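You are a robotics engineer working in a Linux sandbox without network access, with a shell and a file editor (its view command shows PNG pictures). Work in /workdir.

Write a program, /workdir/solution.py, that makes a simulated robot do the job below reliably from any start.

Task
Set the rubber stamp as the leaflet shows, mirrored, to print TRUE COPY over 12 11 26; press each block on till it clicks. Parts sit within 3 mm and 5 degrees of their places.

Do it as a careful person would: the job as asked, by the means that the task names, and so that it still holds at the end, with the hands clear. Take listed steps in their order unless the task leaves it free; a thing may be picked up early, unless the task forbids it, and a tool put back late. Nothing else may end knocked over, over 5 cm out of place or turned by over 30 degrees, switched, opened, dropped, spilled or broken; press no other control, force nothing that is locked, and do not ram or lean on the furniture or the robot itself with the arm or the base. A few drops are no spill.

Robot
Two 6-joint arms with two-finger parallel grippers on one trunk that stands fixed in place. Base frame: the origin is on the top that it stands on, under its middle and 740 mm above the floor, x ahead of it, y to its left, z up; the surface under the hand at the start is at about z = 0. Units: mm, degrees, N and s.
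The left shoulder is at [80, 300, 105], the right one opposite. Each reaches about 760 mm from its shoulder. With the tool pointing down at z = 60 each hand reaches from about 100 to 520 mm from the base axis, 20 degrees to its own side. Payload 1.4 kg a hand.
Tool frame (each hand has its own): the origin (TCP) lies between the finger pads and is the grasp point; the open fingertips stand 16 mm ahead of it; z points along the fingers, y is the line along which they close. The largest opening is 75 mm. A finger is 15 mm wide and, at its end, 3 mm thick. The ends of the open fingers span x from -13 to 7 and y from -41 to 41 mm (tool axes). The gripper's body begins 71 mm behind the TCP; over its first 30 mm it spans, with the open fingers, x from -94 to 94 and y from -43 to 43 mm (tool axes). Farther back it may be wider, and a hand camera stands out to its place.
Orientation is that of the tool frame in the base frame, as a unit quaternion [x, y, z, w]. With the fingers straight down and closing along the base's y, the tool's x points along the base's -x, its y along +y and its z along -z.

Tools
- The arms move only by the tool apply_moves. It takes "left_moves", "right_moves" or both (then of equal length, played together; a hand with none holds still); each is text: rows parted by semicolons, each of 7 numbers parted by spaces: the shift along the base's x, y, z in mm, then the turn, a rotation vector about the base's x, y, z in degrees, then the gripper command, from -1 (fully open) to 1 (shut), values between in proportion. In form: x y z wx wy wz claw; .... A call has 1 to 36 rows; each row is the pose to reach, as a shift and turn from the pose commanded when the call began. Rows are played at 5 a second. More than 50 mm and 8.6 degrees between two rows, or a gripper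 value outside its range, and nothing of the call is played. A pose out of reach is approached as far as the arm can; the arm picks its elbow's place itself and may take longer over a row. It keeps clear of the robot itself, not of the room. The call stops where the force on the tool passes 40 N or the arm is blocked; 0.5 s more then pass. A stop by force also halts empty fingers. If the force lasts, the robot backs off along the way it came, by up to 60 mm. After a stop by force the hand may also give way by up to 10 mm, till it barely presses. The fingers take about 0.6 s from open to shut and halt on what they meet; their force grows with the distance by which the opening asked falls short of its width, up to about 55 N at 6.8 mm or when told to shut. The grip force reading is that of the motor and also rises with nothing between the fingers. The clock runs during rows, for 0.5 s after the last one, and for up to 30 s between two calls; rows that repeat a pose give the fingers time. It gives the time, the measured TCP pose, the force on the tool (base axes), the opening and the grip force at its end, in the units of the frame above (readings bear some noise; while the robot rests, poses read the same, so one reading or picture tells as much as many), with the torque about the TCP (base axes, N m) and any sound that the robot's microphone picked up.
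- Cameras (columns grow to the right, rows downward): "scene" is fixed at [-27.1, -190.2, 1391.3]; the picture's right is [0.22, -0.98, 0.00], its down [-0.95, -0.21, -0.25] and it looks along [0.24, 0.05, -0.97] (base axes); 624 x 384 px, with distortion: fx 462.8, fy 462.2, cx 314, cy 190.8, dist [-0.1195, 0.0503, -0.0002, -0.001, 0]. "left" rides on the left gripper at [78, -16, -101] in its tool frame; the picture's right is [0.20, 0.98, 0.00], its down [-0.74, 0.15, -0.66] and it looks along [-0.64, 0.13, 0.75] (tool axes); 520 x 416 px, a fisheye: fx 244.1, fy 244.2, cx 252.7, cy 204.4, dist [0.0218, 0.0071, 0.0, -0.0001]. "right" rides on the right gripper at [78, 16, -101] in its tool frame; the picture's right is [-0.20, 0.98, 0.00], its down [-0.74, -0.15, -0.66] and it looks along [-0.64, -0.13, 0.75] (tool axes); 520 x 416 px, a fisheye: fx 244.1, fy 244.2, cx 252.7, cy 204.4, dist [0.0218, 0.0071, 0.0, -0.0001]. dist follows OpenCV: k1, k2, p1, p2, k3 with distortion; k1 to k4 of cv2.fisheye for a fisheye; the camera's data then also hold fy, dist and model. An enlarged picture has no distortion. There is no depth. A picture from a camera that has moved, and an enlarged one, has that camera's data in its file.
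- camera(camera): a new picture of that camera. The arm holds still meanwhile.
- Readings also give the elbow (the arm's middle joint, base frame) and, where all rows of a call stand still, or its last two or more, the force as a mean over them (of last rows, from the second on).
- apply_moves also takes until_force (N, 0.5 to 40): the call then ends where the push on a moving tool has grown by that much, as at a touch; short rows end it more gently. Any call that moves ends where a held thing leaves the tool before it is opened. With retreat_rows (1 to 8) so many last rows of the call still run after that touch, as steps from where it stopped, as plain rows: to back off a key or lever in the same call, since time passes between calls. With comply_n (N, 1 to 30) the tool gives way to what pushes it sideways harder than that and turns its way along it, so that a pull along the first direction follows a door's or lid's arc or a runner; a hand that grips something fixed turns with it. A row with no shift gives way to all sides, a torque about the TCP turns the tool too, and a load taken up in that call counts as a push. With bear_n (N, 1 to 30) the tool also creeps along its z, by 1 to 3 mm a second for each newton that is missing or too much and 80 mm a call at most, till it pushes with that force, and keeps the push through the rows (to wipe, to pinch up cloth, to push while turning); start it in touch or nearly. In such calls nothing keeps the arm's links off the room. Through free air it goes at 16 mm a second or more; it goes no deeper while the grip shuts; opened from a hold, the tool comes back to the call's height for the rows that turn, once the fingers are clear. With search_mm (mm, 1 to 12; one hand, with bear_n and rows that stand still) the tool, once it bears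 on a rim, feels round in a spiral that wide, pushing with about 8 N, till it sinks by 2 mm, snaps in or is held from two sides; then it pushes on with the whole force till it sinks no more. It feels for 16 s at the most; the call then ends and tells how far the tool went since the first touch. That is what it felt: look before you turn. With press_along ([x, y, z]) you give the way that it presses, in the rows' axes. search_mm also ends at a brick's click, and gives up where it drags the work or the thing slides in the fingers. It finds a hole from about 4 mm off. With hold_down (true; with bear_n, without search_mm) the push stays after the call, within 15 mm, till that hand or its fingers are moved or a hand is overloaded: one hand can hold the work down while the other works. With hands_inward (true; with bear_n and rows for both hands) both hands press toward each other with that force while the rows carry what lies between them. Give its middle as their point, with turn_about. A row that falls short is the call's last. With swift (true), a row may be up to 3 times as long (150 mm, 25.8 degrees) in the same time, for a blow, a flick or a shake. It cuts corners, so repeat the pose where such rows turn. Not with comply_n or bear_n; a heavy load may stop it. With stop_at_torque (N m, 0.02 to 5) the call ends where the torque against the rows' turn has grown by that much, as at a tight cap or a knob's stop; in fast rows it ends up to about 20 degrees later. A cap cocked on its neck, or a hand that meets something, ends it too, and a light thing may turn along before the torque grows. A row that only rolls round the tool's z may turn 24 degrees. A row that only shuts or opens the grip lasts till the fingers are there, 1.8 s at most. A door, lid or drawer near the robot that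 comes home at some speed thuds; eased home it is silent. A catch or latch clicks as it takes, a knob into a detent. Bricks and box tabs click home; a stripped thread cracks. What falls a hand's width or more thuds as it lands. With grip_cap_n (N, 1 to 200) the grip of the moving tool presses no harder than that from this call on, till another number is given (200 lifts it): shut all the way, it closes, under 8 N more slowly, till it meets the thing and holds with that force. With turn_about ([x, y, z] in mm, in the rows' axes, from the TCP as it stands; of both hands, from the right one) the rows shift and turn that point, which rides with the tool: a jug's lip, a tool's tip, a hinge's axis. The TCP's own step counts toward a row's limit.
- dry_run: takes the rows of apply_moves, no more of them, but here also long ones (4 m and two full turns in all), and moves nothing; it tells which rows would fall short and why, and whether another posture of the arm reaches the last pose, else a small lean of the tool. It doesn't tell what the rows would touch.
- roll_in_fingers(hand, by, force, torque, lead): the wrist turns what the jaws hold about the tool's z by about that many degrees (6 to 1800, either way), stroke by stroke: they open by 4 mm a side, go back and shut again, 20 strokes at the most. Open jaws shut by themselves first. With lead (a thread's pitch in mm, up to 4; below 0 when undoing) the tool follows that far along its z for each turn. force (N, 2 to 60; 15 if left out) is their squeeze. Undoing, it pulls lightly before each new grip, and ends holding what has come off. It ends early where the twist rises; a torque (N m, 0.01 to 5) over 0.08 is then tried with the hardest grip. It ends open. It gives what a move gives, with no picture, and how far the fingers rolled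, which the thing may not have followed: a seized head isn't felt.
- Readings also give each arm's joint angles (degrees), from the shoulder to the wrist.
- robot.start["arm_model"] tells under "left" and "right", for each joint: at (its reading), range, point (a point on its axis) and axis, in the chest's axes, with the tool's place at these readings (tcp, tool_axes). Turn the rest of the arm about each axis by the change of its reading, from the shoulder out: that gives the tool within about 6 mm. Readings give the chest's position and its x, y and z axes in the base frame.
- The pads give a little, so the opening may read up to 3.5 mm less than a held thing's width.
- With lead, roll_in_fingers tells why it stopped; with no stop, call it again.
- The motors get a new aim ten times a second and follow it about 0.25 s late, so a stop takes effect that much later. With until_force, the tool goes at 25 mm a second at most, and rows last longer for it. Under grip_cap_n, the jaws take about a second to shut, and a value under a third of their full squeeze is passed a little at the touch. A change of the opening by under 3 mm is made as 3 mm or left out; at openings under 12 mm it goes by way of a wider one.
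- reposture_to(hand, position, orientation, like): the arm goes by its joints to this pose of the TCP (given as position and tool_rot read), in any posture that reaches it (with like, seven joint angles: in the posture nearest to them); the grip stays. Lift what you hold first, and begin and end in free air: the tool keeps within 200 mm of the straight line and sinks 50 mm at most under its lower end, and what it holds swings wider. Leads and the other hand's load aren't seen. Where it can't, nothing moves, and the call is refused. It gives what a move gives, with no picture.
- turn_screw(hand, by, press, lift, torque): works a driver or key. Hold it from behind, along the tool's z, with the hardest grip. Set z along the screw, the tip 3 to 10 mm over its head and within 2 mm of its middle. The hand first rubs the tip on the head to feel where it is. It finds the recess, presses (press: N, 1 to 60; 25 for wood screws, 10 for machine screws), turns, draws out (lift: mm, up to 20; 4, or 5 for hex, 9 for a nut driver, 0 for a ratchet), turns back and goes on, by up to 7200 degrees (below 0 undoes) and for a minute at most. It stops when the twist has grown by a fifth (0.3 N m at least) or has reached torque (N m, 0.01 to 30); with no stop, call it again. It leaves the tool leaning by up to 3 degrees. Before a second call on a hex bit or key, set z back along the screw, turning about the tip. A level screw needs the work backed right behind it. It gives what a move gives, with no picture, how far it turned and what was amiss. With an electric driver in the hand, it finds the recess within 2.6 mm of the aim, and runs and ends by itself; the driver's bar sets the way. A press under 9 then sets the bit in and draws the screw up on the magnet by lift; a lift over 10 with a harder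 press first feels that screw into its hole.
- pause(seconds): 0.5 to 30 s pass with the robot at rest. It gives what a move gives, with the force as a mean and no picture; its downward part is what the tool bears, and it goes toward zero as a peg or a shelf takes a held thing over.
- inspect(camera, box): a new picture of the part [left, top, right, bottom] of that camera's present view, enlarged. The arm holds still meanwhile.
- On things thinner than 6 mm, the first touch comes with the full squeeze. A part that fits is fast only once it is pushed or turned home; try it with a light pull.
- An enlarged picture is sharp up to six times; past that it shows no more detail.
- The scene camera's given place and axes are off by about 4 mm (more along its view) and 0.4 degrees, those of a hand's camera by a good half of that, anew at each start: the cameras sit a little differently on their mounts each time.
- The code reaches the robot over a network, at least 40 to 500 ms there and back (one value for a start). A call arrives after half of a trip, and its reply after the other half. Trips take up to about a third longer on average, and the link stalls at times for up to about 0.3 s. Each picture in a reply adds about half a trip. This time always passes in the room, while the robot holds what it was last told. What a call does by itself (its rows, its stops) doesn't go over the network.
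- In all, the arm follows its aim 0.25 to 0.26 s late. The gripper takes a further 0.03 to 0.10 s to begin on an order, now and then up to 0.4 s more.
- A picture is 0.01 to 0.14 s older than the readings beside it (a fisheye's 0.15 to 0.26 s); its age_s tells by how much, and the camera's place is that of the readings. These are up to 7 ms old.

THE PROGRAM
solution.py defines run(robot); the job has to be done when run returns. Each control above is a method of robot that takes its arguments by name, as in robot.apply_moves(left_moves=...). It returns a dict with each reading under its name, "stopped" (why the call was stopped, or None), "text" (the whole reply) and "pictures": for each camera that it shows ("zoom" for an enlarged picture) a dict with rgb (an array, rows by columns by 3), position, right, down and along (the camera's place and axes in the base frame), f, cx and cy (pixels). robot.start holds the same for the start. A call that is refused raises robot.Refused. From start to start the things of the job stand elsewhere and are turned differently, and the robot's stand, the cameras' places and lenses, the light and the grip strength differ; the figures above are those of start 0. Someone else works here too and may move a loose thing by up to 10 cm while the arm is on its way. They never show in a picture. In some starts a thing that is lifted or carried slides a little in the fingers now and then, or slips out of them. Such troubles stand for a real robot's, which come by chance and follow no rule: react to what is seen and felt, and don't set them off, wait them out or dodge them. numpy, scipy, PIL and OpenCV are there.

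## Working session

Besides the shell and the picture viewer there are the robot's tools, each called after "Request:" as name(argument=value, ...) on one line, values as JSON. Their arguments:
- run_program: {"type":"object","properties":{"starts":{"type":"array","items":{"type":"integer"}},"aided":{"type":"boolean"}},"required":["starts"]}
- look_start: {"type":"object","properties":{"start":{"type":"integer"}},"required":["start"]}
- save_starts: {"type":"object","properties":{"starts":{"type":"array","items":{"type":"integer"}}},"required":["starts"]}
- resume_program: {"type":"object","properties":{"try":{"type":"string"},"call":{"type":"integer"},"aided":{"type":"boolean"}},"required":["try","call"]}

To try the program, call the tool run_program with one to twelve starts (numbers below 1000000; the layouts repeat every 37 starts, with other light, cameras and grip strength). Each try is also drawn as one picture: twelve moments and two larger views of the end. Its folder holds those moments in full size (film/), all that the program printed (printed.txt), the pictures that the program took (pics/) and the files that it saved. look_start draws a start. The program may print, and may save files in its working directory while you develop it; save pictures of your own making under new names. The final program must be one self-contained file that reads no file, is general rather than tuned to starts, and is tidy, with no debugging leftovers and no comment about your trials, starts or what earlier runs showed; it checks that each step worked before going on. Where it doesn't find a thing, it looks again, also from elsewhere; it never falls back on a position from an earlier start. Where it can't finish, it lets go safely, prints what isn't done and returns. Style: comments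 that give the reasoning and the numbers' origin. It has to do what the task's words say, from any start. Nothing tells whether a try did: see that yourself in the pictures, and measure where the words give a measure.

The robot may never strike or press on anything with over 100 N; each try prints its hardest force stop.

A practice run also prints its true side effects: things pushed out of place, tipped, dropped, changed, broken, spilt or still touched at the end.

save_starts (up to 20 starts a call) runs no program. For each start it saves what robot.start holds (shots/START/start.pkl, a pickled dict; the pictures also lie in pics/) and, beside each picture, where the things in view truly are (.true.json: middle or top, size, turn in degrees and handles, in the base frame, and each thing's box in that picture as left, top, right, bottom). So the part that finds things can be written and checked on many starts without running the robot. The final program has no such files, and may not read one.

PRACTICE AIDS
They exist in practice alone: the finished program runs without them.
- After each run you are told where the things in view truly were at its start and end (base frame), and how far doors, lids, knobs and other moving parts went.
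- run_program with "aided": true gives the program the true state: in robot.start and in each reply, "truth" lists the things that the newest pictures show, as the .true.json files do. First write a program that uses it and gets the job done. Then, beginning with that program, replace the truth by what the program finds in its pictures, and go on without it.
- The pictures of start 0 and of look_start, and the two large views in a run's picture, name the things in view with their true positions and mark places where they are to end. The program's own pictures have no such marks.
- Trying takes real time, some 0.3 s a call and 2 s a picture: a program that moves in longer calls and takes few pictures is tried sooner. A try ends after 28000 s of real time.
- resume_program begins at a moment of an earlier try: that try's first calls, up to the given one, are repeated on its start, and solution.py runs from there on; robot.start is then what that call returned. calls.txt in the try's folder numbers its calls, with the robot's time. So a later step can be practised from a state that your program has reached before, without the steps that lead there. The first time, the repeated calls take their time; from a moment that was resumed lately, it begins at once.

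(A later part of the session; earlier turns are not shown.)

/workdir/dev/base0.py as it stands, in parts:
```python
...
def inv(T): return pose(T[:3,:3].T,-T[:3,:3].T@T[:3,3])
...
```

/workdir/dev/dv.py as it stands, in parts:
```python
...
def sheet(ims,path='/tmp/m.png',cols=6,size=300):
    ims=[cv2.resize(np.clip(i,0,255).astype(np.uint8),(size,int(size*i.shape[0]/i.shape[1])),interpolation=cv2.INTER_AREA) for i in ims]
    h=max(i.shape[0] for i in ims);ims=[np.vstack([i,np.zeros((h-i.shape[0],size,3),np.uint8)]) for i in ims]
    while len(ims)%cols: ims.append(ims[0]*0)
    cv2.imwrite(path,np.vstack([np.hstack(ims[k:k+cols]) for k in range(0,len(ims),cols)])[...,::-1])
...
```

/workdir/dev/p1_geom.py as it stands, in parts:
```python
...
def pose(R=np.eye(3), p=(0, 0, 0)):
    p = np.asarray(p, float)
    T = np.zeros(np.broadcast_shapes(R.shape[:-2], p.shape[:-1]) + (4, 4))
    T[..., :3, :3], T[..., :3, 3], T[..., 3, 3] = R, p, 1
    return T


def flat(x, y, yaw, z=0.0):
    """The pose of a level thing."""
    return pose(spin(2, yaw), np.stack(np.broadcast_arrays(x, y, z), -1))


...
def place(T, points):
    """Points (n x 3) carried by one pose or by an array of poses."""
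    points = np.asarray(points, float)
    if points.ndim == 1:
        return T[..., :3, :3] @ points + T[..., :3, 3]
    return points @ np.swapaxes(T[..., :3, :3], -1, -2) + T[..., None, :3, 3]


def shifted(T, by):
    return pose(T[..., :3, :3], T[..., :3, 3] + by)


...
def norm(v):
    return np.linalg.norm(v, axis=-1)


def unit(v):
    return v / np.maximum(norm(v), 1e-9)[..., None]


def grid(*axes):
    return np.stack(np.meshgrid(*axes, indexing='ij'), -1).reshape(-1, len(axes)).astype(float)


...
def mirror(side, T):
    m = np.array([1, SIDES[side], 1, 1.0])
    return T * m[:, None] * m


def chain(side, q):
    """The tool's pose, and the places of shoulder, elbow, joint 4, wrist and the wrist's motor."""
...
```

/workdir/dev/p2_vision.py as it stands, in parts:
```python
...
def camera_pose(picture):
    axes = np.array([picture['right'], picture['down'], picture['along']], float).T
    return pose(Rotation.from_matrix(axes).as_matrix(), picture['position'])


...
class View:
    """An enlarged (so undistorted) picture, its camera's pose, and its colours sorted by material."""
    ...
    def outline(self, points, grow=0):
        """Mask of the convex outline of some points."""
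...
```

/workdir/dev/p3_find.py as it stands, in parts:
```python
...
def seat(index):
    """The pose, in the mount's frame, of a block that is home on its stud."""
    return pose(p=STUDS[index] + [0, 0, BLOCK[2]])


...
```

```bash
cd /workdir; cat dev/p2_vision.py; cat dev/p3_find.py
```

```text
# ------------------------------------------------------------------------------------------------
# The parts, measured in enlarged pictures.
# Block frame: origin in the middle of the cream body, y toward the glyph's head, z out of its face.
# Mount frame: origin in the middle of the black plate's top, y toward the row of letters.
# ------------------------------------------------------------------------------------------------

BLOCK = np.array([7.5, 9.0, 8.5])       # half sizes of the body
RELIEF = 1.8                            # the red glyph stands this far proud of it
PLATE = np.array([76.0, 34.0])          # half sizes
PLATE_Z = 82.0
STUD = np.array([3.85, 4.85, 3.0])      # half sizes
CRADLE = np.array([84.0, 41.0])         # half sizes of the wooden stand that holds the mount
BOARD = np.array([100.0, 50.0, 10.0])   # half sizes and height of the board under it
CORNERS = grid([-1, 1], [-1, 1], [-1, 1])

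# The leaflet is an A3 sheet that leans back on a stand; its frame lies in the middle of its foot.
SHEET = pose(spin(0, 63), (0, -96, 0))
LEAFLET = np.array([(x, y, z) for x in (-210, 210) for y, z in ((-96, 0), (96, 0), (39, 265))], float)
# Its six drawings: left, right, bottom, top on the sheet, and lightness against the paper's.
DRAWINGS = [(-192, -70, 167, 218, 0.2), (-60, 62, 160, 212, 0.45), (73, 195, 160, 212, 0.45),
            (-195, -73, 30, 85, 0.55), (-62, 60, 45, 100, 0.3), (72, 194, 36, 91, 0.3)]


def arc(x, y, rx, ry, start, end):
    return [(x + rx * math.cos(a), y + ry * math.sin(a)) for a in np.radians(np.linspace(start, end, 14))]


# The glyphs' strokes as they print; on a block they are mirrored.
STROKE = 2.0
BOWL = [(-4.4, -6.3), (-4.4, 6.3)] + arc(0.9, 2.9, 3.5, 3.4, 90, -90) + [(-4.4, -0.5)]
GLYPHS = {
    'T': [[(-4.7, 6.3), (4.7, 6.3)], [(0, 6.3), (0, -6.3)]],
    'R': [BOWL, [(0, -0.5), (4.4, -6.3)]],
    'U': [[(-4.4, 6.3)] + arc(0, -2, 4.4, 4.3, 180, 360) + [(4.4, 6.3)]],
    'E': [[(4.4, 6.3), (-4.4, 6.3), (-4.4, -6.3), (4.4, -6.3)], [(-4.4, 0), (2.7, 0)]],
    'C': [arc(0, 0, 4.7, 6.3, 45, 315)],
    'O': [arc(0, 0, 4.7, 6.3, 0, 180), arc(0, 0, 4.7, 6.3, 180, 360)],
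    'P': [BOWL],
    'Y': [[(-4.7, 6.3), (0, 0), (4.7, 6.3)], [(0, 0), (0, -6.3)]],
    '1': [[(-3, 3.6), (0.5, 6.3), (0.5, -6.3)], [(-3, -6.3), (3.6, -6.3)]],
    '2': [arc(0, 2.7, 4.2, 3.6, 165, -40) + [(-4.4, -6.3), (4.4, -6.3)]],
    '6': [arc(0, -2.5, 4.2, 3.8, 0, 360), [(-4.2, -2.5)] + arc(1, 0, 5.2, 6.3, 180, 65)],
}

# Glyph, stud and leaflet step of each place. Seen from above the text runs from right to left.
PLACES = ([(g, x, 20.0, 0) for g, x in zip('TRUE', (61, 45, 29, 13))]
          + [(g, x, 20.0, 1) for g, x in zip('COPY', (-13, -29, -45, -61))]
          + [(g, x, -20.0, 2) for g, x in zip('121126', (50, 34, 8, -8, -34, -50))])
STUDS = np.array([(x, y, 0.0) for _, x, y, _ in PLACES])


# ------------------------------------------------------------------------------------------------
# Pictures
# ------------------------------------------------------------------------------------------------

def camera_pose(picture):
    axes = np.array([picture['right'], picture['down'], picture['along']], float).T
    return pose(Rotation.from_matrix(axes).as_matrix(), picture['position'])


def lens_pixels(picture, points):
    """Where points of the camera's frame fall in its whole, distorted picture."""
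    points = np.atleast_2d(points)
    r = np.maximum(norm(points[:, :2]), 1e-6)
    k = picture['dist']
    if picture.get('model') == 'fisheye':
        t = np.arctan2(r, points[:, 2])
        bent = t * (1 + k[0] * t ** 2 + k[1] * t ** 4)
    else:
        t = np.minimum(r / np.maximum(points[:, 2], 1e-6), 1.5)
        bent = t * (1 + k[0] * t ** 2 + k[1] * t ** 4)
    return points[:, :2] * (picture['f'] * bent / r)[:, None] + [picture['cx'], picture['cy']]


class View:
    """An enlarged (so undistorted) picture, its camera's pose, and its colours sorted by material."""

    def __init__(self, picture, camera):
        self.camera = camera
        self.f, self.centre = picture['f'], np.array([picture['cx'], picture['cy']])
        self.rgb = cv2.GaussianBlur(np.asarray(picture['rgb'], np.float32), (0, 0), 0.8)
        self.size = np.array(self.rgb.shape[1::-1])
        red, green, blue = (cv2.GaussianBlur(self.rgb, (0, 0), 0.6)[..., c] + 6 for c in range(3))
        # Log ratios of the channels do not change with the light's strength.
        self.greenness = np.log(green / red)
        self.warmth = np.log(red / blue)
        self.light = green
        self.covered = np.zeros(green.shape, bool)      # pixels known to show the robot
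        # The green table is in every picture and serves as the measure for cast and exposure.
        table = self.greenness > 0.15
        self.table_green = np.median(self.greenness[table]) if table.mean() > 0.01 else 0.3
        self.table_light = np.median(green[table]) if table.mean() > 0.01 else 80.0
        self.table = self.greenness > 0.55 * self.table_green
        self.red = self.greenness < -0.6

    @property
    def eye(self):
        return self.camera[:3, 3]

    def pixels(self, points):
        p = (np.asarray(points, float) - self.eye) @ self.camera[:3, :3]
        return p[..., :2] / np.maximum(p[..., 2:], 1e-3) * self.f + self.centre

    def on_level(self, pixels, z):
        """The points at height z that these pixels show."""
        xy = (np.asarray(pixels, float) - self.centre) / self.f
        rays = np.concatenate([xy, np.ones_like(xy[..., :1])], -1) @ self.camera[:3, :3].T
        return self.eye + rays * ((z - self.eye[2]) / np.minimum(rays[..., 2:], -1e-3))

    def scale(self, point):
        """Pixels to the millimetre at a point."""
        return self.f / max((point - self.eye) @ self.camera[:3, 2], 1.0)

    def inside(self, pixels, border=0):
        return ((pixels >= border) & (pixels <= self.size - 1 - border)).all(-1)

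    def sample(self, image, pixels):
        """Values at pixels (any shape x 2), interpolated; zero outside the picture."""
        uv = np.clip(pixels, -9, 9999).astype(np.float32).reshape(-1, 2)
        n = len(uv)
        uv = np.resize(uv, (n // 1024 + 1, 1024, 2))    # remap wants a map of moderate sides
        values = cv2.remap(image.astype(np.float32, copy=False), uv, None, cv2.INTER_LINEAR)
        return values.reshape(-1, *image.shape[2:])[:n].reshape(pixels.shape[:-1] + image.shape[2:])

    def shows(self, points, border=0):
        """Which points are in the picture and not behind the robot."""
        pixels = self.pixels(points)
        return self.inside(pixels, border) & (self.sample(self.covered, pixels) < 0.5)

    def outline(self, points, grow=0):
        """Mask of the convex outline of some points."""
        mask = np.zeros(self.rgb.shape[:2], np.uint8)
        points = points[(points - self.eye) @ self.camera[:3, 2] > 5]
        if len(points) < 3:
            return mask > 0
        hull = cv2.convexHull(np.clip(self.pixels(points), -2e4, 2e4).astype(np.int32))
        cv2.fillConvexPoly(mask, hull, 1)
        if grow >= 1:
            cv2.polylines(mask, [hull], True, 1, int(2 * grow))
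        return mask > 0


def hidden(eye, points, boxes):
    """Which points lie behind one of the boxes (pose, half sizes), seen from the eye."""
    result = np.zeros(len(points), bool)
    for T, half in boxes:
        Ti = inv(T)
        start = place(Ti, eye)
        ray = place(Ti, points) - start
        ray[np.abs(ray) < 1e-9] = 1e-9
        a, b = (-half - start) / ray, (half - start) / ray
        enter, leave = np.minimum(a, b).max(1), np.maximum(a, b).min(1)
        result |= (enter < leave) & (leave > 0) & (enter < 1 - 0.6 / norm(ray))
    return result


def box_edges(half, eye, centre=np.zeros(3), step=1.2, top_only=False):
    """Sample points on a box's visible edges: place, direction, and a direction into the box.

    The last is zero for edges between two visible faces, where either side may be the lighter.
    """
    rows = []
    eye = eye - centre
    for k in range(3):
        i, j = (k + 1) % 3, (k + 2) % 3
        for si, sj in itertools.product((-1, 1), repeat=2):
            middle = np.zeros(3)
            middle[i], middle[j] = si * half[i], sj * half[j]
            facing = [unit(eye - middle)[a] * s for a, s in ((i, si), (j, sj))]
            if top_only:
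                if middle[2] <= 0:
                    continue
                inward = -middle * [1, 1, 0]
            elif max(facing) < 0.03:
                continue
            elif min(facing) < 0:
                inward = -middle
            elif min(facing) < 0.1:
                continue                # a face seen at a graze: its two edges run together
            else:
                inward = np.zeros(3)
            along = np.eye(3)[k]
            for t in np.linspace(-1, 1, int(2 * half[k] / step)) * (half[k] - 1.3):
                rows.append([centre + middle + t * along, along, inward])
    return np.array(rows).reshape(-1, 3, 3)


class Fit:
    """A pose found in a picture, the covariance of its twist, and the share of edges that agree."""

    def __init__(self, T, covariance, support, error):
        self.T, self.covariance, self.support, self.error = T, covariance, support, error


def fit_edges(view, T, edges, sigma, reaches=(1.6, 1.0, 0.6, 0.4)):
    """Moves a pose till its edge samples lie on the picture's edges.

    sigma: how well shift and turn are known beforehand, in the thing's own axes.
    reaches: how far (mm) each round looks to both sides of an edge.
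    """
    start, prior = T, np.diag(1 / np.square(np.array(sigma, float)))
    scale = view.scale(T[:3, 3])
    edges = edges[view.shows(place(T, edges[:, 0]), 6)]
    if len(edges) < 12:
        return Fit(T, np.linalg.inv(prior), 0.0, 9.0)
    points = edges[:, 0]
    for reach in reaches:
        uv = view.pixels(place(T, points))
        along = unit(view.pixels(place(T, points + 0.1 * edges[:, 1])) - uv)
        across = along[:, ::-1] * [1, -1]
        sense = np.sign(((view.pixels(place(T, points + 0.01 * edges[:, 2])) - uv) * across).sum(1))
        n = int(max(2, round(reach * scale))) + 2
        steps = np.arange(-n, n + 1.0)
        strip = uv[:, None, None] + steps[:, None, None] * across[:, None, None] \
            + np.array([-1.5, 0, 1.5])[:, None] * along[:, None, None]
        # In red, cream blocks and bright studs both stand out best from table, plate and fingers.
        profile = np.sqrt(view.sample(view.rgb, strip)[..., 0].mean(2))
        slope = profile[:, 2:] - profile[:, :-2]
        slope = np.where(sense[:, None] == 0, np.abs(slope), slope * sense[:, None])
        best = 1 + (slope[:, 1:-1] * (1 - 0.4 * (steps[2:-2] / n) ** 2)).argmax(1)
        left, peak, right = (slope[np.arange(len(best)), best + d] for d in (-1, 0, 1))
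        offset = best + 1 - n + np.clip(0.5 * (left - right) / np.minimum(left - 2 * peak + right, -1e-6), -1, 1)
        strength = np.clip((peak - 0.1) / 0.3, 0, 1) * (peak >= np.maximum(left, right))
        found = uv + offset[:, None] * across
        for _ in range(3):
            uv = view.pixels(place(T, points))
            miss = ((found - uv) * across).sum(1)
            J = np.stack([((view.pixels(place(T @ nudge(0.01 * d), points)) - uv) * across).sum(1) / 0.01
                          for d in np.eye(6)], 1)
            # Neighbouring samples err alike, so each counts as good to 0.3 mm only.
            weight = strength / (1 + (miss / (0.35 * reach * scale + 0.3)) ** 2) ** 2 / (0.3 * scale) ** 2
            information = J.T @ (J * weight[:, None]) + prior
            T = T @ nudge(np.linalg.solve(information, J.T @ (weight * miss) - prior @ twist(inv(start) @ T)))
    miss = np.abs(((found - view.pixels(place(T, points))) * across).sum(1))
    good = (strength > 0.2) & (miss < max(0.25 * scale, 0.9))
    error = np.sqrt(np.mean(miss[good] ** 2)) / scale if good.any() else 9.0
    return Fit(T, np.linalg.inv(information), good.mean(), error)


# ------------------------------------------------------------------------------------------------
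# Finding things in pictures
# ------------------------------------------------------------------------------------------------

def best_level_pose(score, middle, spans, steps):
    """Grid search over x, y and yaw, narrowed twice; gives the pose and its score."""
    middle, spans, steps = (np.array(a, float) for a in (middle, spans, steps))
    for _ in range(3):
        trials = middle + grid(*[np.arange(-span, span + 1e-6, step) for span, step in zip(spans, steps)])
        scores = np.concatenate([score(flat(*part.T)) for part in np.array_split(trials, len(trials) // 5000 + 1)])
        middle, spans, steps = trials[scores.argmax()], steps, steps / 3
    return flat(*middle), scores.max()


def ramp(x, low, high):
    return np.clip((x - low) / (high - low), 0, 1)


def find_mount(views):
    """The mount's rough pose (either way round): a dark plate in a frame of orange wood."""
    plate = grid(np.linspace(-70, 70, 8), [-30, -8, 8, 30], [PLATE_Z])
    wood = np.concatenate([grid([-93, 93], [-42, -14, 14, 42], [8]), grid([-60, 0, 60], [-45, 45], [8]),
                           grid([-82, 82], [-25, 25], [30, 75]), grid([-62, 62], [-40, 40], [30, 65])])
    maps = []
    for view in views:
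        orange = ramp(-view.greenness, 0.15, 0.3) * ramp(view.warmth, 0.3, 0.5)
        dark = ramp(-view.light / view.table_light, -1.0, -0.7) * (1 - orange) * ~view.table
        maps.append(np.dstack([dark, orange, np.ones_like(dark)]) * ~view.covered[..., None])

    def score(poses):
        result = 1.0
        for channel, points in enumerate((plate, wood)):
            total = sum(v.sample(m, v.pixels(place(poses, points))).mean(1) for v, m in zip(views, maps))
            result = result * total[:, channel] / (total[:, 2] + 0.3)
        return result
    return best_level_pose(score, (380, 0, -90), (300, 360, 90), (12, 12, 12))


def find_leaflet(views, middle, spans):
    """The leaflet's pose: where the pictures best correlate with its paper, drawings and foot."""
    spots = grid(np.r_[-203, -170, -130, -90, -40, 0, 40, 90, 130, 170, 203],
                 np.r_[8, 20, 55, 75, 115, 148, 178, 200, 232, 268], [0])
    shade = np.ones(len(spots))
    for left, right, bottom, top, lightness in DRAWINGS:
        shade[(spots[:, 0] > left) & (spots[:, 0] < right) & (spots[:, 1] > bottom) & (spots[:, 1] < top)] = lightness
    table = np.concatenate([grid(np.linspace(-200, 200, 11), [-104], [0]), grid([-220, 220], [-100, -90], [0])])
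    points = np.concatenate([place(SHEET, spots), table])
    shade = np.r_[shade, np.full(len(table), 0.4)]
    maps = [np.dstack([np.log(cv2.GaussianBlur(v.light, (0, 0), 1.2)), ~v.covered]).astype(np.float32) for v in views]

    def score(poses):
        total, count = 0.0, 0.3 * len(points)
        for view, image in zip(views, maps):
            values = view.sample(image, view.pixels(place(poses, points)))
            seen = values[..., 1] > 0.99
            n = seen.sum(1)
            a, b = ((x - (x * seen).sum(1, keepdims=True) / np.maximum(n, 1)[:, None]) * seen
                    for x in (values[..., 0], np.log(shade)))
            total = total + n * (a * b).sum(1) / np.sqrt(((a * a).sum(1) + 0.02 * n + 1) * ((b * b).sum(1) + 1))
            count = count + n
        return total / count
    return best_level_pose(score, middle, spans, (12, 12, 4))


def search_studs(view, mount, span, turn):
    """Shifts and turns the empty mount till its studs fall on bright spots of the dark plate."""
    spots = STUDS[:, None] + [[0, 0, 2 * STUD[2]], [8, 0, 2], [-8, 0, 2], [0, 9.5, 0], [0, -9.5, 0]]
    light = np.log(cv2.GaussianBlur(view.light, (0, 0), 1.2 * view.scale(mount[:3, 3])))
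    image = np.dstack([light, ~view.covered]).astype(np.float32)

    def score(poses):
        values = view.sample(image, view.pixels(place(mount @ poses, spots.reshape(-1, 3)))).reshape(-1, 14, 5, 2)
        contrast = values[..., 0, 0] - values[..., 1:, 0].max(-1)
        return (np.clip(contrast, -0.2, 0.6) * (values[..., 1].min(-1) > 0.99)).mean(1)
    found = [best_level_pose(score, (0, 0, half), (span, span, turn), (2, 2, 2)) for half in (0, 180)]
    return mount @ max(found, key=lambda f: f[1])[0]


def block_boxes(T):
    """A block's body and its glyph, as boxes."""
    return [(T, BLOCK), (T @ pose(p=(0, 0, BLOCK[2])), np.array([5.8, 7.4, RELIEF]))]


def seat(index):
    """The pose, in the mount's frame, of a block that is home on its stud."""
    return pose(p=STUDS[index] + [0, 0, BLOCK[2]])


def fit_mount(view, mount, filled, sigma, boxes=(), reaches=(2.4, 1.6, 1.0, 0.6, 0.4)):
    """The mount's exact pose, from its free studs and from the blocks that sit on it."""
    eye = place(inv(mount), view.eye)
    boxes = [(inv(mount) @ T, half + 0.7) for T, half in boxes]
    edges = []
    for index, stud in enumerate(STUDS):
        if index in filled:
            edges.append(box_edges(BLOCK, eye, seat(index)[:3, 3], top_only=True))
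            boxes += block_boxes(seat(index))
        else:
            edges.append(box_edges(STUD, eye, stud + [0, 0, STUD[2]], top_only=True))
    edges = np.concatenate(edges)
    return fit_edges(view, mount, edges[~hidden(eye, edges[:, 0], boxes)], sigma, reaches)


def fit_block(view, T, sigma, reaches=(1.6, 1.0, 0.6, 0.4), boxes=()):
    """A block's exact pose near T. The glyph and the given boxes may hide some of its edges."""
    edges = box_edges(BLOCK, place(inv(T), view.eye))
    shown = ~hidden(view.eye, place(T, edges[:, 0]), block_boxes(T)[1:] + list(boxes))
    return fit_edges(view, T, edges[shown], sigma, reaches)


def block_mask(view):
    """Pixels that may belong to a block: cream or red, so neither table, wood nor anything dark."""
    cream = (view.greenness > -0.22) & (view.warmth > -0.12) & (view.light > 0.6 * view.table_light)
    return ((cream & ~view.table) | view.red) & ~view.covered


def find_blobs(view, mask, level=0.0):
    """Patches of a block's size that hold a bright face: their places and their pixels."""
    count, labels, stats, middles = cv2.connectedComponentsWithStats(mask.astype(np.uint8), connectivity=4)
    blobs = []
    for k in range(1, count):
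        point = view.on_level(middles[k], level + 8)
        ray = point - view.eye
        # A block shows 270 to 480 mm2, by the side it is seen from; the picture's rim stretches it.
        area = stats[k, cv2.CC_STAT_AREA] / view.scale(point) ** 2 * (unit(ray) @ view.camera[:3, 2])
        if 130 < area < 1000 and stats[k, 2:4].max() < 60 * view.scale(point) and ray[2] < -0.25 * norm(ray):
            pixels = labels == k
            if np.percentile(view.light[pixels], 85) > 1.3 * view.table_light:
                blobs.append((point, pixels))
    return blobs


def face_doubt(view, T, red):
    """How badly the red pixels and the dark socket contradict which way the block faces."""
    scale = view.scale(T[:3, 3])
    facing = unit(place(inv(T), view.eye))[2]
    glyph = view.outline(place(T, CORNERS * [5.8, 7.4, RELIEF / 2] + [0, 0, BLOCK[2] + RELIEF / 2]), 0.5 * scale)
    if facing < 0:
        glyph &= ~view.outline(place(T, CORNERS * (BLOCK - 0.6)))
    doubt = min((red & ~glyph).sum() / scale ** 2 / 10, 1.0)
    if facing > 0.15:
        doubt += 1 - min((red & glyph).sum() / max(0.15 * (glyph & ~view.covered).sum(), 1), 1.0)
    elif facing < -0.15:
        hole, rim = (np.median(view.sample(view.light, view.pixels(place(T, points)))) + 1 for points in (
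            grid([-2, 0, 2], [-3, 0, 3], [-BLOCK[2]]), grid([-6, 6], [-7, 0, 7], [-BLOCK[2]])))
        doubt += 0.5 - 0.5 * ramp(math.log(rim / hole), 0.03, 0.2)
    return doubt


def resting_block(view, pixels, level=0.0):
    """The pose of the block that a patch shows, on whichever face it rests; None if it is none."""
    rows, columns = np.nonzero(pixels)
    spots = np.stack([columns, rows], 1)
    middle = view.on_level(spots.mean(0), level + 8)
    cream = spots[~view.red[rows, columns]]
    if len(cream) < 30:
        return None
    # First the yaw of a like cube, from the outline's reach in 24 directions.
    ways = np.array(arc(0, 0, 1, 1, 0, 166) + arc(0, 0, 1, 1, 180, 346))
    cubes = flat(middle[0], middle[1], np.arange(0.0, 90, 3), level + 8.3)
    miss = (cream @ ways.T).max(0) - (view.pixels(place(cubes, CORNERS * 8.3)) @ ways.T).max(1)
    slide = miss @ np.linalg.pinv(ways).T
    cost = np.abs(miss - slide @ ways.T).mean(1)
    peaks = [k for k in np.argsort(cost) if cost[k] <= min(cost[k - 1], cost[(k + 1) % len(cost)])][:2]
    red = view.red & (cv2.dilate(pixels.astype(np.uint8), np.ones((5, 5))) > 0)
    best, best_score = None, -9.0
    for k, quarter, (axis, rest) in itertools.product(peaks, (0, 90), (
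            (0, spin(1, -90)), (1, spin(0, 90)), (2, np.eye(3)))):
        centre = view.on_level(view.pixels(cubes[k, :3, 3]) + slide[k], level + BLOCK[axis])
        T = pose(cubes[k, :3, :3] @ spin(2, quarter) @ rest, centre)
        sigma = np.r_[np.where(np.arange(3) == axis, 3.0, 5.0), np.where(np.arange(3) == axis, 8.0, 1.5)]
        fit = fit_block(view, fit_block(view, T, sigma, (2.5, 1.6, 1.0)).T, sigma, (0.8, 0.5, 0.4))
        for flip in (np.eye(3), spin(1 if axis == 1 else 0, 180)):
            turned = fit.T @ pose(flip)
            score = fit.support - 2 * fit.error - 0.4 * face_doubt(view, turned, red) \
                - 0.02 * max(abs(turned[2, 3] - level - BLOCK[axis]) - 3, 0)
            if score > best_score:
                best, best_score = Fit(turned, fit.covariance, fit.support, fit.error), score
    return best if best_score > 0.3 else None


def read_glyph(view, T):
    """The glyph on a block that faces the camera, and its pose the right way round; or None."""
    eye = place(inv(T), view.eye)
    if unit(eye)[2] < 0.45:
        return None
    fine, half = 5, 11                  # cells to the mm, and half the side of the patch compared
    across = np.arange(-half * fine, half * fine) / fine
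    spots = grid(across, across, [BLOCK[2] + RELIEF])[:, [1, 0, 2]]
    seen = view.sample(ramp(-view.greenness, 0.3, 0.7), view.pixels(place(T, spots))).reshape(len(across), -1)
    seen = cv2.GaussianBlur(seen, (0, 0), 1.5)
    scores = {}
    for (name, strokes), sense in itertools.product(GLYPHS.items(), (1, -1)):
        drawn = np.zeros(seen.shape, np.uint8)
        for depth in np.linspace(0, RELIEF, 5):     # the raised glyph shows its flanks too
            lines = [((np.array(s) * [-sense, sense] + eye[:2] / eye[2] * depth + half) * fine * 16).astype(np.int32)
                     for s in strokes]
            cv2.polylines(drawn, lines, False, 1, int(STROKE * fine), shift=4)
        drawn = cv2.GaussianBlur(drawn.astype(np.float32), (0, 0), 1.5)[fine:-fine, fine:-fine]
        scores[name, sense] = cv2.matchTemplate(seen, drawn, cv2.TM_CCOEFF_NORMED).max()
    ranked = sorted(scores, key=scores.get, reverse=True)
    (name, sense), rival = ranked[0], next(key for key in ranked[1:] if ranked[0][0] + key[0] != 'OO')
    note('glyph', name, sense, round(scores[name, sense], 3), rival, round(scores[rival], 3)) #dev
    if scores[name, sense] < 0.8 or scores[name, sense] - scores[rival] < 0.02:
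        return None
    return name, T if sense == 1 or name == 'O' else T @ pose(spin(2, 180))


def find_fingertip(view, tip, root):
    """The pixel of a dark finger's far end, looked for near the point tip; root lies on the finger."""
    scale, at = view.scale(tip), view.pixels(tip)
    way = unit(at - view.pixels(root))
    across = np.arange(-9, 9, 0.1) * scale
    patch = at + grid(across, across).reshape(len(across), -1, 2) @ np.array([way, way[::-1] * [1, -1]])
    if not view.inside(patch).all():
        return None
    colour = np.dstack([np.log(view.sample(view.light, patch)), 2 * view.sample(view.greenness, patch)])
    first = colour[:15].reshape(-1, 2)
    finger = np.median(first[np.argsort(first.sum(1))[:len(first) // 8]], 0)
    unlike = np.maximum(colour - finger, 0).sum(2)
    behind = np.median(unlike[-30:])
    _, labels = cv2.connectedComponents((unlike < 0.5 * min(behind, 1.2)).astype(np.uint8))
    row = labels[5][labels[5] > 0]
    if behind < 0.4 or not len(row):
        return None
    rows, columns = np.nonzero(labels == np.bincount(row).argmax())
    end = rows > rows.max() - 15        # the last 1.5 mm
    if rows.max() > len(across) - 10 or not 100 < end.sum() < 700:
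        return None
    return patch[rows[end], columns[end]].mean(0)
```

```bash
cd /workdir; cat dev/base0.py; cat dev/exp.py; cat dev/dv.py; cat mont.py
```

```text
import math, pickle, time
import numpy as np, cv2
from scipy.spatial.transform import Rotation
np.set_printoptions(precision=2,suppress=True,linewidth=200)
def rot(v): return Rotation.from_rotvec(np.asarray(v,float),degrees=True).as_matrix()
def rotvec(R): return Rotation.from_matrix(R).as_rotvec(degrees=True)
def pose(R=None,p=(0,0,0)):
    T=np.eye(4); T[:3,3]=p
    if R is not None: T[:3,:3]=R
    return T
def inv(T): return pose(T[:3,:3].T,-T[:3,:3].T@T[:3,3])
DOWN=np.diag([-1.,1,-1])
MIR=np.diag([1.,-1,1,1])
LO=np.array([-148,-88,2,-88,2,-118.]);HI=np.array([173,118,175,88,178,118.])
def fk(side,q):
    A=rot([0,0,q[0]]); s=np.array([60,-300,105.])+A@[20,0,0]
    e=s+A@rot([0,q[1],0])@[0,0,264.0]
    j4=e+A@rot([0,q[1]+q[2]-103.77,0])@[252.2,0,0]
    B=A@rot([0,q[1]+q[2]+q[3]-180,0]); w=j4+B@[0,0,-74.0]
    R=B@rot([90-q[4],0,0])@DOWN@rot([0,0,q[5]])
    T=pose(R,w+R@[44,0,166.3])
    return MIR@T@MIR if side=='left' else T
def ik(side,T):
    if side=='left': T=MIR@T@MIR
    R=T[:3,:3]; w=T[:3,3]-R@[44,0,166.3]-[60,-300,105]
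    q1=math.degrees(math.atan2(w[1],w[0])); A=rot([0,0,q1]); z=A.T@R[:,2]
    q5=90-math.degrees(math.asin(np.clip(z[1],-1,1))); pitch=math.degrees(math.atan2(-z[0],-z[2]))
    j=A.T@w-rot([0,pitch,0])@[0,0,-74]-[20,0,0]; d=math.hypot(j[0],j[2])
    if d>515 or d<30: return None
    q2=math.degrees(math.atan2(j[0],j[2])-math.acos((264**2+d*d-252.2**2)/(2*264*d)))
    q3=180-math.degrees(math.acos((264**2+252.2**2-d*d)/(2*264*252.2)))+13.77
    q4=pitch+180-q2-q3
    M=(A@rot([0,pitch,0])@rot([90-q5,0,0])@DOWN).T@R
    return np.array([q1,q2,q3,q4,q5,math.degrees(math.atan2(M[1,0],M[0,0]))])
def ok(q,m=3): return q is not None and (q>LO+m).all() and (q<HI-m).all()
class Arm:
    def __init__(s,robot,side):
        s.robot=robot;s.side=side;s.claw=-1;s.take(robot.start);s.log=[]
    def take(s,r):
        s.r=r;s.T=pose(Rotation.from_quat(r[s.side+'_tool_rot']).as_matrix(),r[s.side+'_position'])
        s.q=np.delete(r[s.side+'_joint angles'],2);s.width=r[s.side+'_width'];s.force=np.array(r[s.side+'_wrist_force'])
    def play(s,Ts,**kw):
        T0=s.T
        rows=';'.join(' '.join('%.3f'%v for v in [*(T[:3,3]-T0[:3,3]),*rotvec(T[:3,:3]@T0[:3,:3].T),s.claw]) for T in Ts)
        r=s.robot.apply_moves(**{s.side+'_moves':rows},**kw);s.take(r)
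        if r['stopped']: print('STOPPED',r['stopped'])
        return r
    def line(s,T,step=30,**kw):
        d=T[:3,3]-s.T[:3,3];w=rotvec(T[:3,:3]@s.T[:3,:3].T)
        n=int(max(1,np.ceil(np.linalg.norm(d)/step),np.ceil(np.linalg.norm(w)/7)))
        return s.play([pose(rot(w*k/n)@s.T[:3,:3],s.T[:3,3]+d*k/n) for k in range(1,n+1)],**kw)
    def joint(s,T):
        q=ik(s.side,T); assert ok(q,1),(q,T)
        for _ in range(5):
            q0=s.q;n=1
            while True:
                Ts=[fk(s.side,q0+(q-q0)*k/n) for k in range(n+1)]
                if all(np.linalg.norm(a[:3,3]-b[:3,3])<42 and np.linalg.norm(rotvec(a[:3,:3]@b[:3,:3].T))<7 for a,b in zip(Ts,Ts[1:])): break
                n+=1
            s.T=Ts[0]; r=s.play(Ts[1:21])
            if n<=20: break
        return r
    def grip(s,w,**kw):
        s.claw=1-2*w/75; return s.play([s.T,s.T],**kw)
    def snap(s,tag,box=None,cam=None):
        cam=cam or s.side
        r=s.robot.camera(camera=cam) if box is None else s.robot.inspect(camera=cam,box=[int(b) for b in box])
        p=r['pictures'][cam if box is None else 'zoom']
        s.log.append(dict(tag=tag,pic=p,T=s.T,q=s.q,width=s.width,side=s.side,truth=r.get('truth')))
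        return p
    def save(s): pickle.dump(s.log,open(s.side+'_log.pkl','wb'))
def tool(p,yaw=0,tilt=0): return pose(rot([0,0,yaw])@rot([0,tilt,0])@DOWN,p)
def project(pic,P):
    X=(np.atleast_2d(P)-pic['position'])@np.array([pic['right'],pic['down'],pic['along']]).T
    K=np.array([[pic['f'],0,pic['cx']],[0,pic.get('fy',pic['f']),pic['cy']],[0,0,1]])
    if pic.get('model')=='fisheye': return cv2.fisheye.projectPoints(X[None].astype(float),np.zeros(3),np.zeros(3),K,np.array(pic['dist']))[0][0]
    return cv2.projectPoints(X.astype(float),np.zeros(3),np.zeros(3),K,np.array(pic.get('dist',np.zeros(5)),float))[0][:,0]
def run(robot):
    A=[Arm(robot,s) for s in ('right','left')]
    for a in A:
        a.snap('tips',[160,110,360,240])
        a.line(pose(rot([0,-15,0])@a.T[:3,:3],a.T[:3,3]+[-60,0,50]))
        a.joint(fk(a.side,np.array([0,-30,95,80,90,0.])))
        a.snap('tips',[160,110,360,240])
        a.snap('wide',[90,10,420,250])
    a.snap('all',[0,0,624,384],'scene')
    for i in range(3):
        for j in range(3):
            a.snap('tile',[i*192,j*118,i*192+240,j*118+148],'scene')
    for a in A: a.save()
import pickle,glob,json,time,sys,os
for _f in sorted(glob.glob('/workdir/dev/p[0-9]*.py')): exec(compile(open(_f).read(),_f,'exec'))
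np.set_printoptions(precision=2,suppress=True,linewidth=200)
def sheet(ims,path='/tmp/m.png',cols=6,size=300):
    ims=[cv2.resize(np.clip(i,0,255).astype(np.uint8),(size,int(size*i.shape[0]/i.shape[1])),interpolation=cv2.INTER_AREA) for i in ims]
    h=max(i.shape[0] for i in ims);ims=[np.vstack([i,np.zeros((h-i.shape[0],size,3),np.uint8)]) for i in ims]
    while len(ims)%cols: ims.append(ims[0]*0)
    cv2.imwrite(path,np.vstack([np.hstack(ims[k:k+cols]) for k in range(0,len(ims),cols)])[...,::-1])
def dots(im,uv,col=(255,0,255),r=1):
    for u in uv:
        if abs(u).max()<5000: cv2.circle(im,(int(round(u[0]*16)),int(round(u[1]*16))),int(r*16),col,-1,cv2.LINE_AA,4)
    return im
def note(*a): print(*a)
import sys
from PIL import Image
def mont(files,out,cols=3,scale=1.0):
    ims=[Image.open(f).convert('RGB') for f in files]
    ims=[i.resize((int(i.width*scale),int(i.height*scale)),Image.LANCZOS) for i in ims]
    w=max(i.width for i in ims);h=max(i.height for i in ims)
    rows=(len(ims)+cols-1)//cols
    W=Image.new('RGB',(w*cols,h*rows))
    for k,i in enumerate(ims): W.paste(i,(w*(k%cols),h*(k//cols)))
    W.save(out)
if __name__=='__main__':
    mont(sys.argv[4:],sys.argv[1],int(sys.argv[2]),float(sys.argv[3]))
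```

View /workdir/start0/pics/000_scene.png

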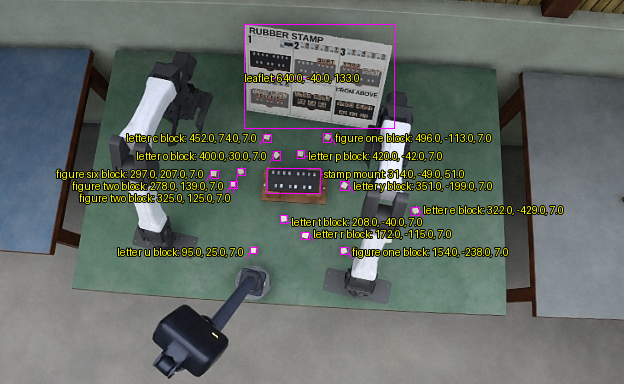

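```bash
cd /workdir; ls runs/007_start0 runs/007_start0/pics | head -60; python3 -c "
import json
d=json.load(open('shots/0/pics/000_scene.true.json'))
print(json.dumps(d)[:3000])"
```

```text
runs/007_start0:
calls.txt
film
film.png
left_log.pkl
pics
printed.txt
right_log.pkl
solution.py

runs/007_start0/pics:
000_left.json
000_left.png
000_right.json
000_right.png
000_scene.json
000_scene.png
002_right.json
002_right.png
003_zoom.json
003_zoom.png
005_right.json
005_right.png
006_zoom.json
006_zoom.png
009_right.json
009_right.png
010_zoom.json
010_zoom.png
014_right.json
014_right.png
015_zoom.json
015_zoom.png
016_zoom.json
016_zoom.png
018_right.json
018_right.png
019_zoom.json
019_zoom.png
020_zoom.json
020_zoom.png
023_zoom.json
023_zoom.png
025_zoom.json
025_zoom.png
027_zoom.json
027_zoom.png
034_zoom.json
034_zoom.png
036_zoom.json
036_zoom.png
039_zoom.json
039_zoom.png
043_right.json
043_right.png
045_right.json
045_right.png
046_zoom.json
046_zoom.png
049_right.json
{"time_s": 0.0, "things": [{"name": "letter t block", "centre": [208.0, -40.0, 7.0], "size": [15.0, 18.0, 19.0], "yaw": 112.0, "tilt": 90, "foot_top_z": [0.0, 15.0], "box": [280, 215, 287, 223]}, {"name": "letter r block", "centre": [172.0, -115.0, 7.0], "size": [15.0, 18.0, 19.0], "yaw": 178.0, "tilt": 90, "foot_top_z": [0.0, 15.0], "box": [301, 232, 309, 239]}, {"name": "letter u block", "centre": [95.0, 25.0, 7.0], "size": [15.0, 18.0, 19.0], "yaw": -85.0, "tilt": 90, "foot_top_z": [0.0, 15.0], "box": [250, 247, 257, 253]}, {"name": "letter e block", "centre": [322.0, -429.0, 7.0], "size": [15.0, 18.0, 19.0], "yaw": -53.0, "tilt": 90, "foot_top_z": [0.0, 15.0], "box": [411, 207, 419, 215]}, {"name": "letter c block", "centre": [452.0, 74.0, 7.0], "size": [15.0, 18.0, 19.0], "yaw": 176.0, "tilt":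 90, "foot_top_z": [0.0, 15.0], "box": [263, 134, 271, 142]}, {"name": "letter o block", "centre": [400.0, 30.0, 7.0], "size": [15.0, 18.0, 19.0], "yaw": -119.0, "tilt": 90, "foot_top_z": [0.0, 15.0], "box": [273, 151, 280, 160]}, {"name": "letter p block", "centre": [420.0, -42.0, 7.0], "size": [15.0, 18.0, 19.0], "yaw": -179.0, "tilt": 90, "foot_top_z": [0.0, 15.0], "box": [297, 150, 304, 158]}, {"name": "letter y block", "centre": [351.0, -199.0, 7.0], "size": [15.0, 18.0, 19.0], "yaw": -111.0, "tilt": 90, "foot_top_z": [0.0, 15.0], "box": [340, 181, 349, 190]}, {"name": "figure one block", "centre": [215.0, -364.0, 7.0], "size": [15.0, 18.0, 19.0], "yaw": 7.0, "tilt": 90, "foot_top_z": [0.0, 15.0]}, {"name": "figure two block", "centre": [278.0, 139.0, 7.0], "size": [15.0, 18.0, 19.0], "yaw": -166.0, "tilt": 90, "foot_top_z": [0.0, 15.0], "box": [230, 181, 237, 188]}, {"name": "figure one block", "centre": [154.0, -238.0, 7.0], "size": [15.0, 18.0, 19.0], "yaw": 32.0, "tilt": 90, "foot_top_z": [0.0, 15.0], "box": [340, 247, 348, 254]}, {"name": "figure one block", "centre": [496.0, -113.0, 7.0], "size": [15.0, 18.0, 19.0], "yaw": 75.0, "tilt": 90, "foot_top_z": [0.0, 15.0], "box": [323, 133, 331, 142]}, {"name": "figure two block", "centre": [325.0, 125.0, 7.0], "size": [15.0, 18.0, 19.0], "yaw": -55.0, "tilt": 90, "foot_top_z": [0.0, 15.0], "box": [237, 168, 245, 175]}, {"name": "figure six block", "centre": [297.0, 207.0, 7.0], "size": [15.0, 18.0, 19.0], "yaw": -173.0, "tilt": 90, "foot_top_z": [0.0, 15.0], "box": [210, 170, 218, 178]}, {"name": "stamp mount", "centre": [314.0, -49.0, 51.0], "size": [152.0, 68.0, 74.0], "yaw": -81.0, "tilt": 0, "foot_top_z": [14.0, 88.0], "box": [267, 168, 320, 193]}, {"name": "leaflet", "centre": [640.0, -40.0, 133.0], "size": [420.0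, 193.0, 265.0], "yaw": -87.0, "tilt": 0, "foot_top_z": [0.0, 265.0], "box": [244, 24, 394, 128]}]}
```

```bash
cd /workdir/dev; cat > p4_room.py <<'EOF'
# ------------------------------------------------------------------------------------------------
# The robot's shape, as balls (x, y, z, radius), and what it may bump into
# ------------------------------------------------------------------------------------------------

TIP = np.array([-1.0, 0.0, 16.0])       # the middle of the fingers' ends, in the tool's frame
# A finger is a wedge-shaped plate; x, z and half its thickness there, measured in pictures.
FINGER = np.array([(3.5, 14.5, 1.5), (-1, 14.5, 1.5), (-5.5, 14.5, 1.5), (4.5, 8, 2.5), (-3, 8, 2.5),
                   (-10.5, 7, 2.5), (3.5, 0, 3.5), (-6, 0, 3.5), (-15.5, -1.5, 3.5), (0.5, -15, 6.5),
                   (-12, -15, 6.5), (-25, -18, 6.5), (-3, -31, 10), (-21, -32, 10), (-39, -36, 10),
                   (-5, -50, 12), (-32, -52, 12), (-58, -52, 12), (-82, -59, 12)])
# The fingers' rail, the gripper's motor, and the camera on its stalk (right hand).
PALM = np.array([(x, y, -70, 11) for x in (-84, -44, -2) for y in (-33, 0, 33)]
                + [(-44, 0, -100, 32), (-44, 0, -130, 32), (15, 5, -110, 22), (52, 10, -112, 18), (88, 16, -106, 20)])
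# Along the chain from shoulder (0) to the wrist's motor (4): place and radius.
LIMBS = np.array([(0, 55), (0.25, 38), (0.5, 38), (0.75, 38), (1, 48), (1.25, 45), (1.5, 36), (1.75, 34),
                  (2, 38), (2.5, 36), (3, 35), (4, 35)])
# The scene camera's mast, with its foot and its head.
MAST = np.array([(8, 0, 10, 48)] + [(8 - 170 * t, 0, 60 + 487 * t, 30) for t in np.linspace(0, 1, 14)]
                + [(-115, y, 665, 70) for y in (-45, 0, 45)])
ARM_FOOT = np.array([38.0, 102.0, 22.0])    # half sizes and height of the plate under each arm
WALL = 190.0                                # it stands at least this far behind the leaflet's middle


def finger_balls(width):
    x, z, r = FINGER.T
    return np.concatenate([np.stack([x, sense * (width / 2 + r), z, r], 1) for sense in (1, -1)])


def hand_balls(side, width):
    return np.concatenate([finger_balls(width), PALM * [1, SIDES[side], 1, 1]])


def arm_balls(side, q, width):
    """Centres and radii for true joint angles: first the limbs, then the hand."""
    T, joints = chain(side, q)
    shares = np.maximum(1 - np.abs(LIMBS[:, :1] - np.arange(5)), 0)
    hand = hand_balls(side, width)
    return np.concatenate([shares @ joints, place(T, hand[:, :3])], -2), np.r_[LIMBS[:, 1], hand[:, 3]]


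def box_distance(points, T, half):
    d = np.abs((points - T[:3, 3]) @ T[:3, :3]) - half
    return norm(np.maximum(d, 0)) + np.minimum(d.max(-1), 0)


def ball_distance(points, centres, radii):
    square = (points ** 2).sum(-1)[..., None] - 2 * points @ centres.T + (centres ** 2).sum(-1)
    return (np.sqrt(np.maximum(square, 0)) - radii).min(-1)


def foot_boxes(side):
    foot = mirror(side, flat(*ARM_ROOT[:2], 0))
    return [(foot, ARM_FOOT), (foot, np.array([42.0, 42.0, 105.0]))]


class Block:
    """What is known of a loose block. Till it has been seen from near, only its place counts."""

    def __init__(self, point):
        self.T = flat(point[0], point[1], 0, point[2])
        self.known = False      # its turn has been measured
        self.glyph = None
        self.failures = 0

    @property
    def at(self):
        return self.T[:3, 3]

    @property
    def upright(self):
        return self.known and self.T[2, 2] > 0.95


class Room:
    """Where things are, and how far a shape stays from them."""

    def __init__(self):
        self.mount = self.leaflet = None
        self.blocks = []
        self.filled = set()     # the places that have their block

    def stand_boxes(self):
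        """The board, and the cradle with the mount in it."""
        if self.mount is None:
            return []
        foot = shifted(self.mount, -PLATE_Z * UP)
        return [(foot, BOARD), (foot, np.r_[CRADLE, PLATE_Z])]

    def type_boxes(self):
        """The free studs and the blocks that are set."""
        return [(self.mount @ seat(k), BLOCK + RELIEF * UP) if k in self.filled
                else (self.mount @ pose(p=STUDS[k]), STUD * [1, 1, 2]) for k in range(len(PLACES))]

    def leaflet_distance(self, points):
        x, y, z = np.moveaxis(place(inv(self.leaflet), points), -1, 0)
        front = (z - 1.963 * (y + 96)) * 0.454      # the sheet rises at 63 degrees
        return np.minimum(np.maximum.reduce([np.abs(x) - 210, front, z - 265, -96 - y]), WALL - y)

    def distance(self, points, without=None, reach=40.0):
        """From each point to the nearest thing, less a margin for the doubt about that thing's place.

        Small things farther off than reach are left out, to save time.
        """
        shape, points = points.shape[:-1], points.reshape(-1, 3)
        d = np.minimum(points[:, 2] - 1, ball_distance(points, MAST[:9, :3], MAST[:9, 3]) - 8)
        if self.leaflet is not None:
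            d = np.minimum(d, self.leaflet_distance(points) - 15)
        boxes = [(*box, 4) for box in self.stand_boxes() + foot_boxes('left') + foot_boxes('right')]
        boxes += [(b.T, BLOCK + 1, 2) if b.known else (b.T, np.array([14, 14, 10.0]), 4)
                  for b in self.blocks if b is not without]
        if self.mount is not None:
            boxes += [(*box, 1) for box in self.type_boxes()]
        for T, half, margin in boxes:
            near = np.nonzero(((points - T[:3, 3]) ** 2).sum(1) < (norm(half) + margin + reach) ** 2)[0]
            d[near] = np.minimum(d[near], box_distance(points[near], T, half) - margin)
        return d.reshape(shape)


def draw_balls(view, centres, radii, grow):
    """Mask of a row of balls, each joined to the next."""
    rims = centres[:, None] + (radii[:, None, None] + grow) * unit(grid(*[[-1, 0, 1]] * 3))
    return np.any([view.outline(rims[k:k + 2].reshape(-1, 3)) for k in range(max(len(rims) - 1, 1))], 0)


def draw_hand(view, side, T, width, grow):
    """Mask of the fingers, and of the rest of the hand unless it carries the camera."""
    balls = hand_balls(side, width)
    rims = place(T, balls[:, :3])[:, None] + (balls[:, 3, None, None] + grow) * unit(grid(*[[-1, 0, 1]] * 3))
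    n = len(FINGER)
    # A finger's outline is hollow, so it is drawn in stretches between its rows of three balls.
    parts = [rims[first + k:first + k + 7 - (k < 12)] for first in (0, n) for k in range(0, 13, 3)]
    if norm(view.eye - T[:3, 3]) > 160:
        parts.append(rims[2 * n:])
    return np.any([view.outline(part.reshape(-1, 3)) for part in parts], 0)
EOF
cat > /tmp/a.py <<'EOF'
exec(open('dv.py').read())
ims=[]
for run in ['006_start0','007_start0']:
  for side in ('right','left'):
    L=pickle.load(open(f'../runs/{run}/{side}_log.pkl','rb'))
    print(run,side,len(L),[(e['tag'],e['pic']['rgb'].shape[:2],int(e['pic']['f']),round(e['width'])) for e in L][:40])
EOF
python3 - < /tmp/a.py
```

```text
006_start0 right 28 [('pose', (520, 520), 347, 75), ('pose', (520, 520), 347, 75), ('pose', (520, 520), 347, 75), ('pose', (520, 520), 347, 75), ('pose', (520, 520), 347, 75), ('pose', (520, 520), 347, 75), ('pose', (520, 520), 347, 75), ('small', (520, 520), 347, 75), ('small', (520, 520), 347, 75), ('small', (520, 520), 347, 75), ('small', (520, 520), 347, 75), ('small', (520, 520), 347, 75), ('small', (520, 520), 347, 75), ('small', (520, 520), 347, 75), ('pose', (520, 520), 347, 75), ('pose', (520, 520), 347, 75), ('pose', (520, 520), 347, 75), ('pose', (520, 520), 347, 75), ('pose', (520, 520), 347, 75), ('pose', (520, 520), 347, 75), ('pose', (520, 520), 347, 75), ('small', (520, 520), 347, 75), ('small', (520, 520), 347, 75), ('small', (520, 520), 347, 75), ('small', (520, 520), 347, 75), ('small', (520, 520), 347, 75), ('small', (520, 520), 347, 75), ('small', (520, 520), 347, 75)]
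006_start0 left 28 [('pose', (520, 520), 347, 75), ('pose', (520, 520), 347, 75), ('pose', (520, 520), 347, 75), ('pose', (520, 520), 347, 75), ('pose', (520, 520), 347, 75), ('pose', (520, 520), 347, 75), ('pose', (520, 520), 347, 75), ('small', (520, 520), 347, 75), ('small', (520, 520), 347, 75), ('small', (520, 520), 347, 75), ('small', (520, 520), 347, 75), ('small', (520, 520), 347, 75), ('small', (520, 520), 347, 75), ('small', (520, 520), 347, 75), ('pose', (520, 520), 347, 75), ('pose', (520, 520), 347, 75), ('pose', (520, 520), 347, 75), ('pose', (520, 520), 347, 75), ('pose', (520, 520), 347, 75), ('pose', (520, 520), 347, 75), ('pose', (520, 520), 347, 75), ('small', (520, 520), 347, 75), ('small', (520, 520), 347, 75), ('small', (520, 520), 347, 75), ('small', (520, 520), 347, 75), ('small', (520, 520), 347, 75), ('small', (520, 520), 347, 75), ('small', (520, 520), 347, 75)]
007_start0 right 31 [('wide', (416, 520), 244, 75), ('letter e block', (520, 520), 1501, 75), ('wide', (416, 520), 244, 75), ('letter e block', (520, 520), 1510, 75), ('wide', (416, 520), 244, 75), ('letter e block', (520, 520), 1498, 75), ('wide', (416, 520), 244, 75), ('letter e block', (520, 520), 1501, 75), ('figure one block', (520, 520), 620, 75), ('wide', (416, 520), 244, 75), ('letter e block', (520, 520), 1505, 75), ('tips', (520, 520), 641, 75), ('tips', (520, 520), 1102, 30), ('tips', (520, 520), 1102, 18), ('tips', (520, 520), 1102, 0), ('profile', (382, 624), 1910, 18), ('front', (382, 624), 1912, 18), ('front', (382, 624), 1912, 75), ('wide', (416, 520), 244, 75), ('wide', (416, 520), 244, 75), ('letter y block', (520, 520), 678, 75), ('wide', (416, 520), 244, 75), ('letter y block', (520, 520), 1432, 75), ('figure one block', (520, 520), 335, 75), ('figure one block', (520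, 520), 1022, 75), ('wide', (416, 520), 244, 75), ('letter y block', (520, 520), 1311, 75), ('wide', (416, 520), 244, 75), ('wide', (416, 520), 244, 75), ('letter u block', (520, 520), 1554, 75), ('figure one block', (520, 520), 332, 75)]
007_start0 left 15 [('wide', (416, 520), 244, 75), ('figure two block', (520, 520), 1366, 75), ('figure six block', (520, 520), 1535, 75), ('wide', (416, 520), 244, 75), ('figure six block', (520, 520), 879, 75), ('wide', (416, 520), 244, 75), ('letter c block', (520, 520), 1100, 75), ('wide', (416, 520), 244, 75), ('figure six block', (520, 520), 1143, 75), ('wide', (416, 520), 244, 75), ('letter t block', (520, 520), 1257, 75), ('figure two block', (520, 520), 1268, 75), ('figure six block', (520, 520), 988, 75), ('wide', (416, 520), 244, 75), ('letter t block', (520, 520), 1366, 75)]
```

```bash
cd /workdir/dev; cat > /tmp/a.py <<'EOF'
exec(open('dv.py').read())
ims=[]
def show(e,grow):
    v=View(e['pic'],camera_pose(e['pic']))
    m=draw_hand(v,e['side'],e['T'],e['width'],grow)
    im=np.ascontiguousarray(e['pic']['rgb']).copy()
    cs,_=cv2.findContours(m.astype(np.uint8),cv2.RETR_LIST,cv2.CHAIN_APPROX_NONE); cv2.drawContours(im,cs,-1,(255,0,255),1)
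    ims.append(im)
L=pickle.load(open('../runs/007_start0/right_log.pkl','rb'))
for k in (11,12,13,14,20): show(L[k],0)
L=pickle.load(open('../runs/006_start0/left_log.pkl','rb'))
for k in (0,): show(L[k],0)
sheet(ims,cols=3,size=500)
EOF
python3 - < /tmp/a.py
```

```text
(no output)
```

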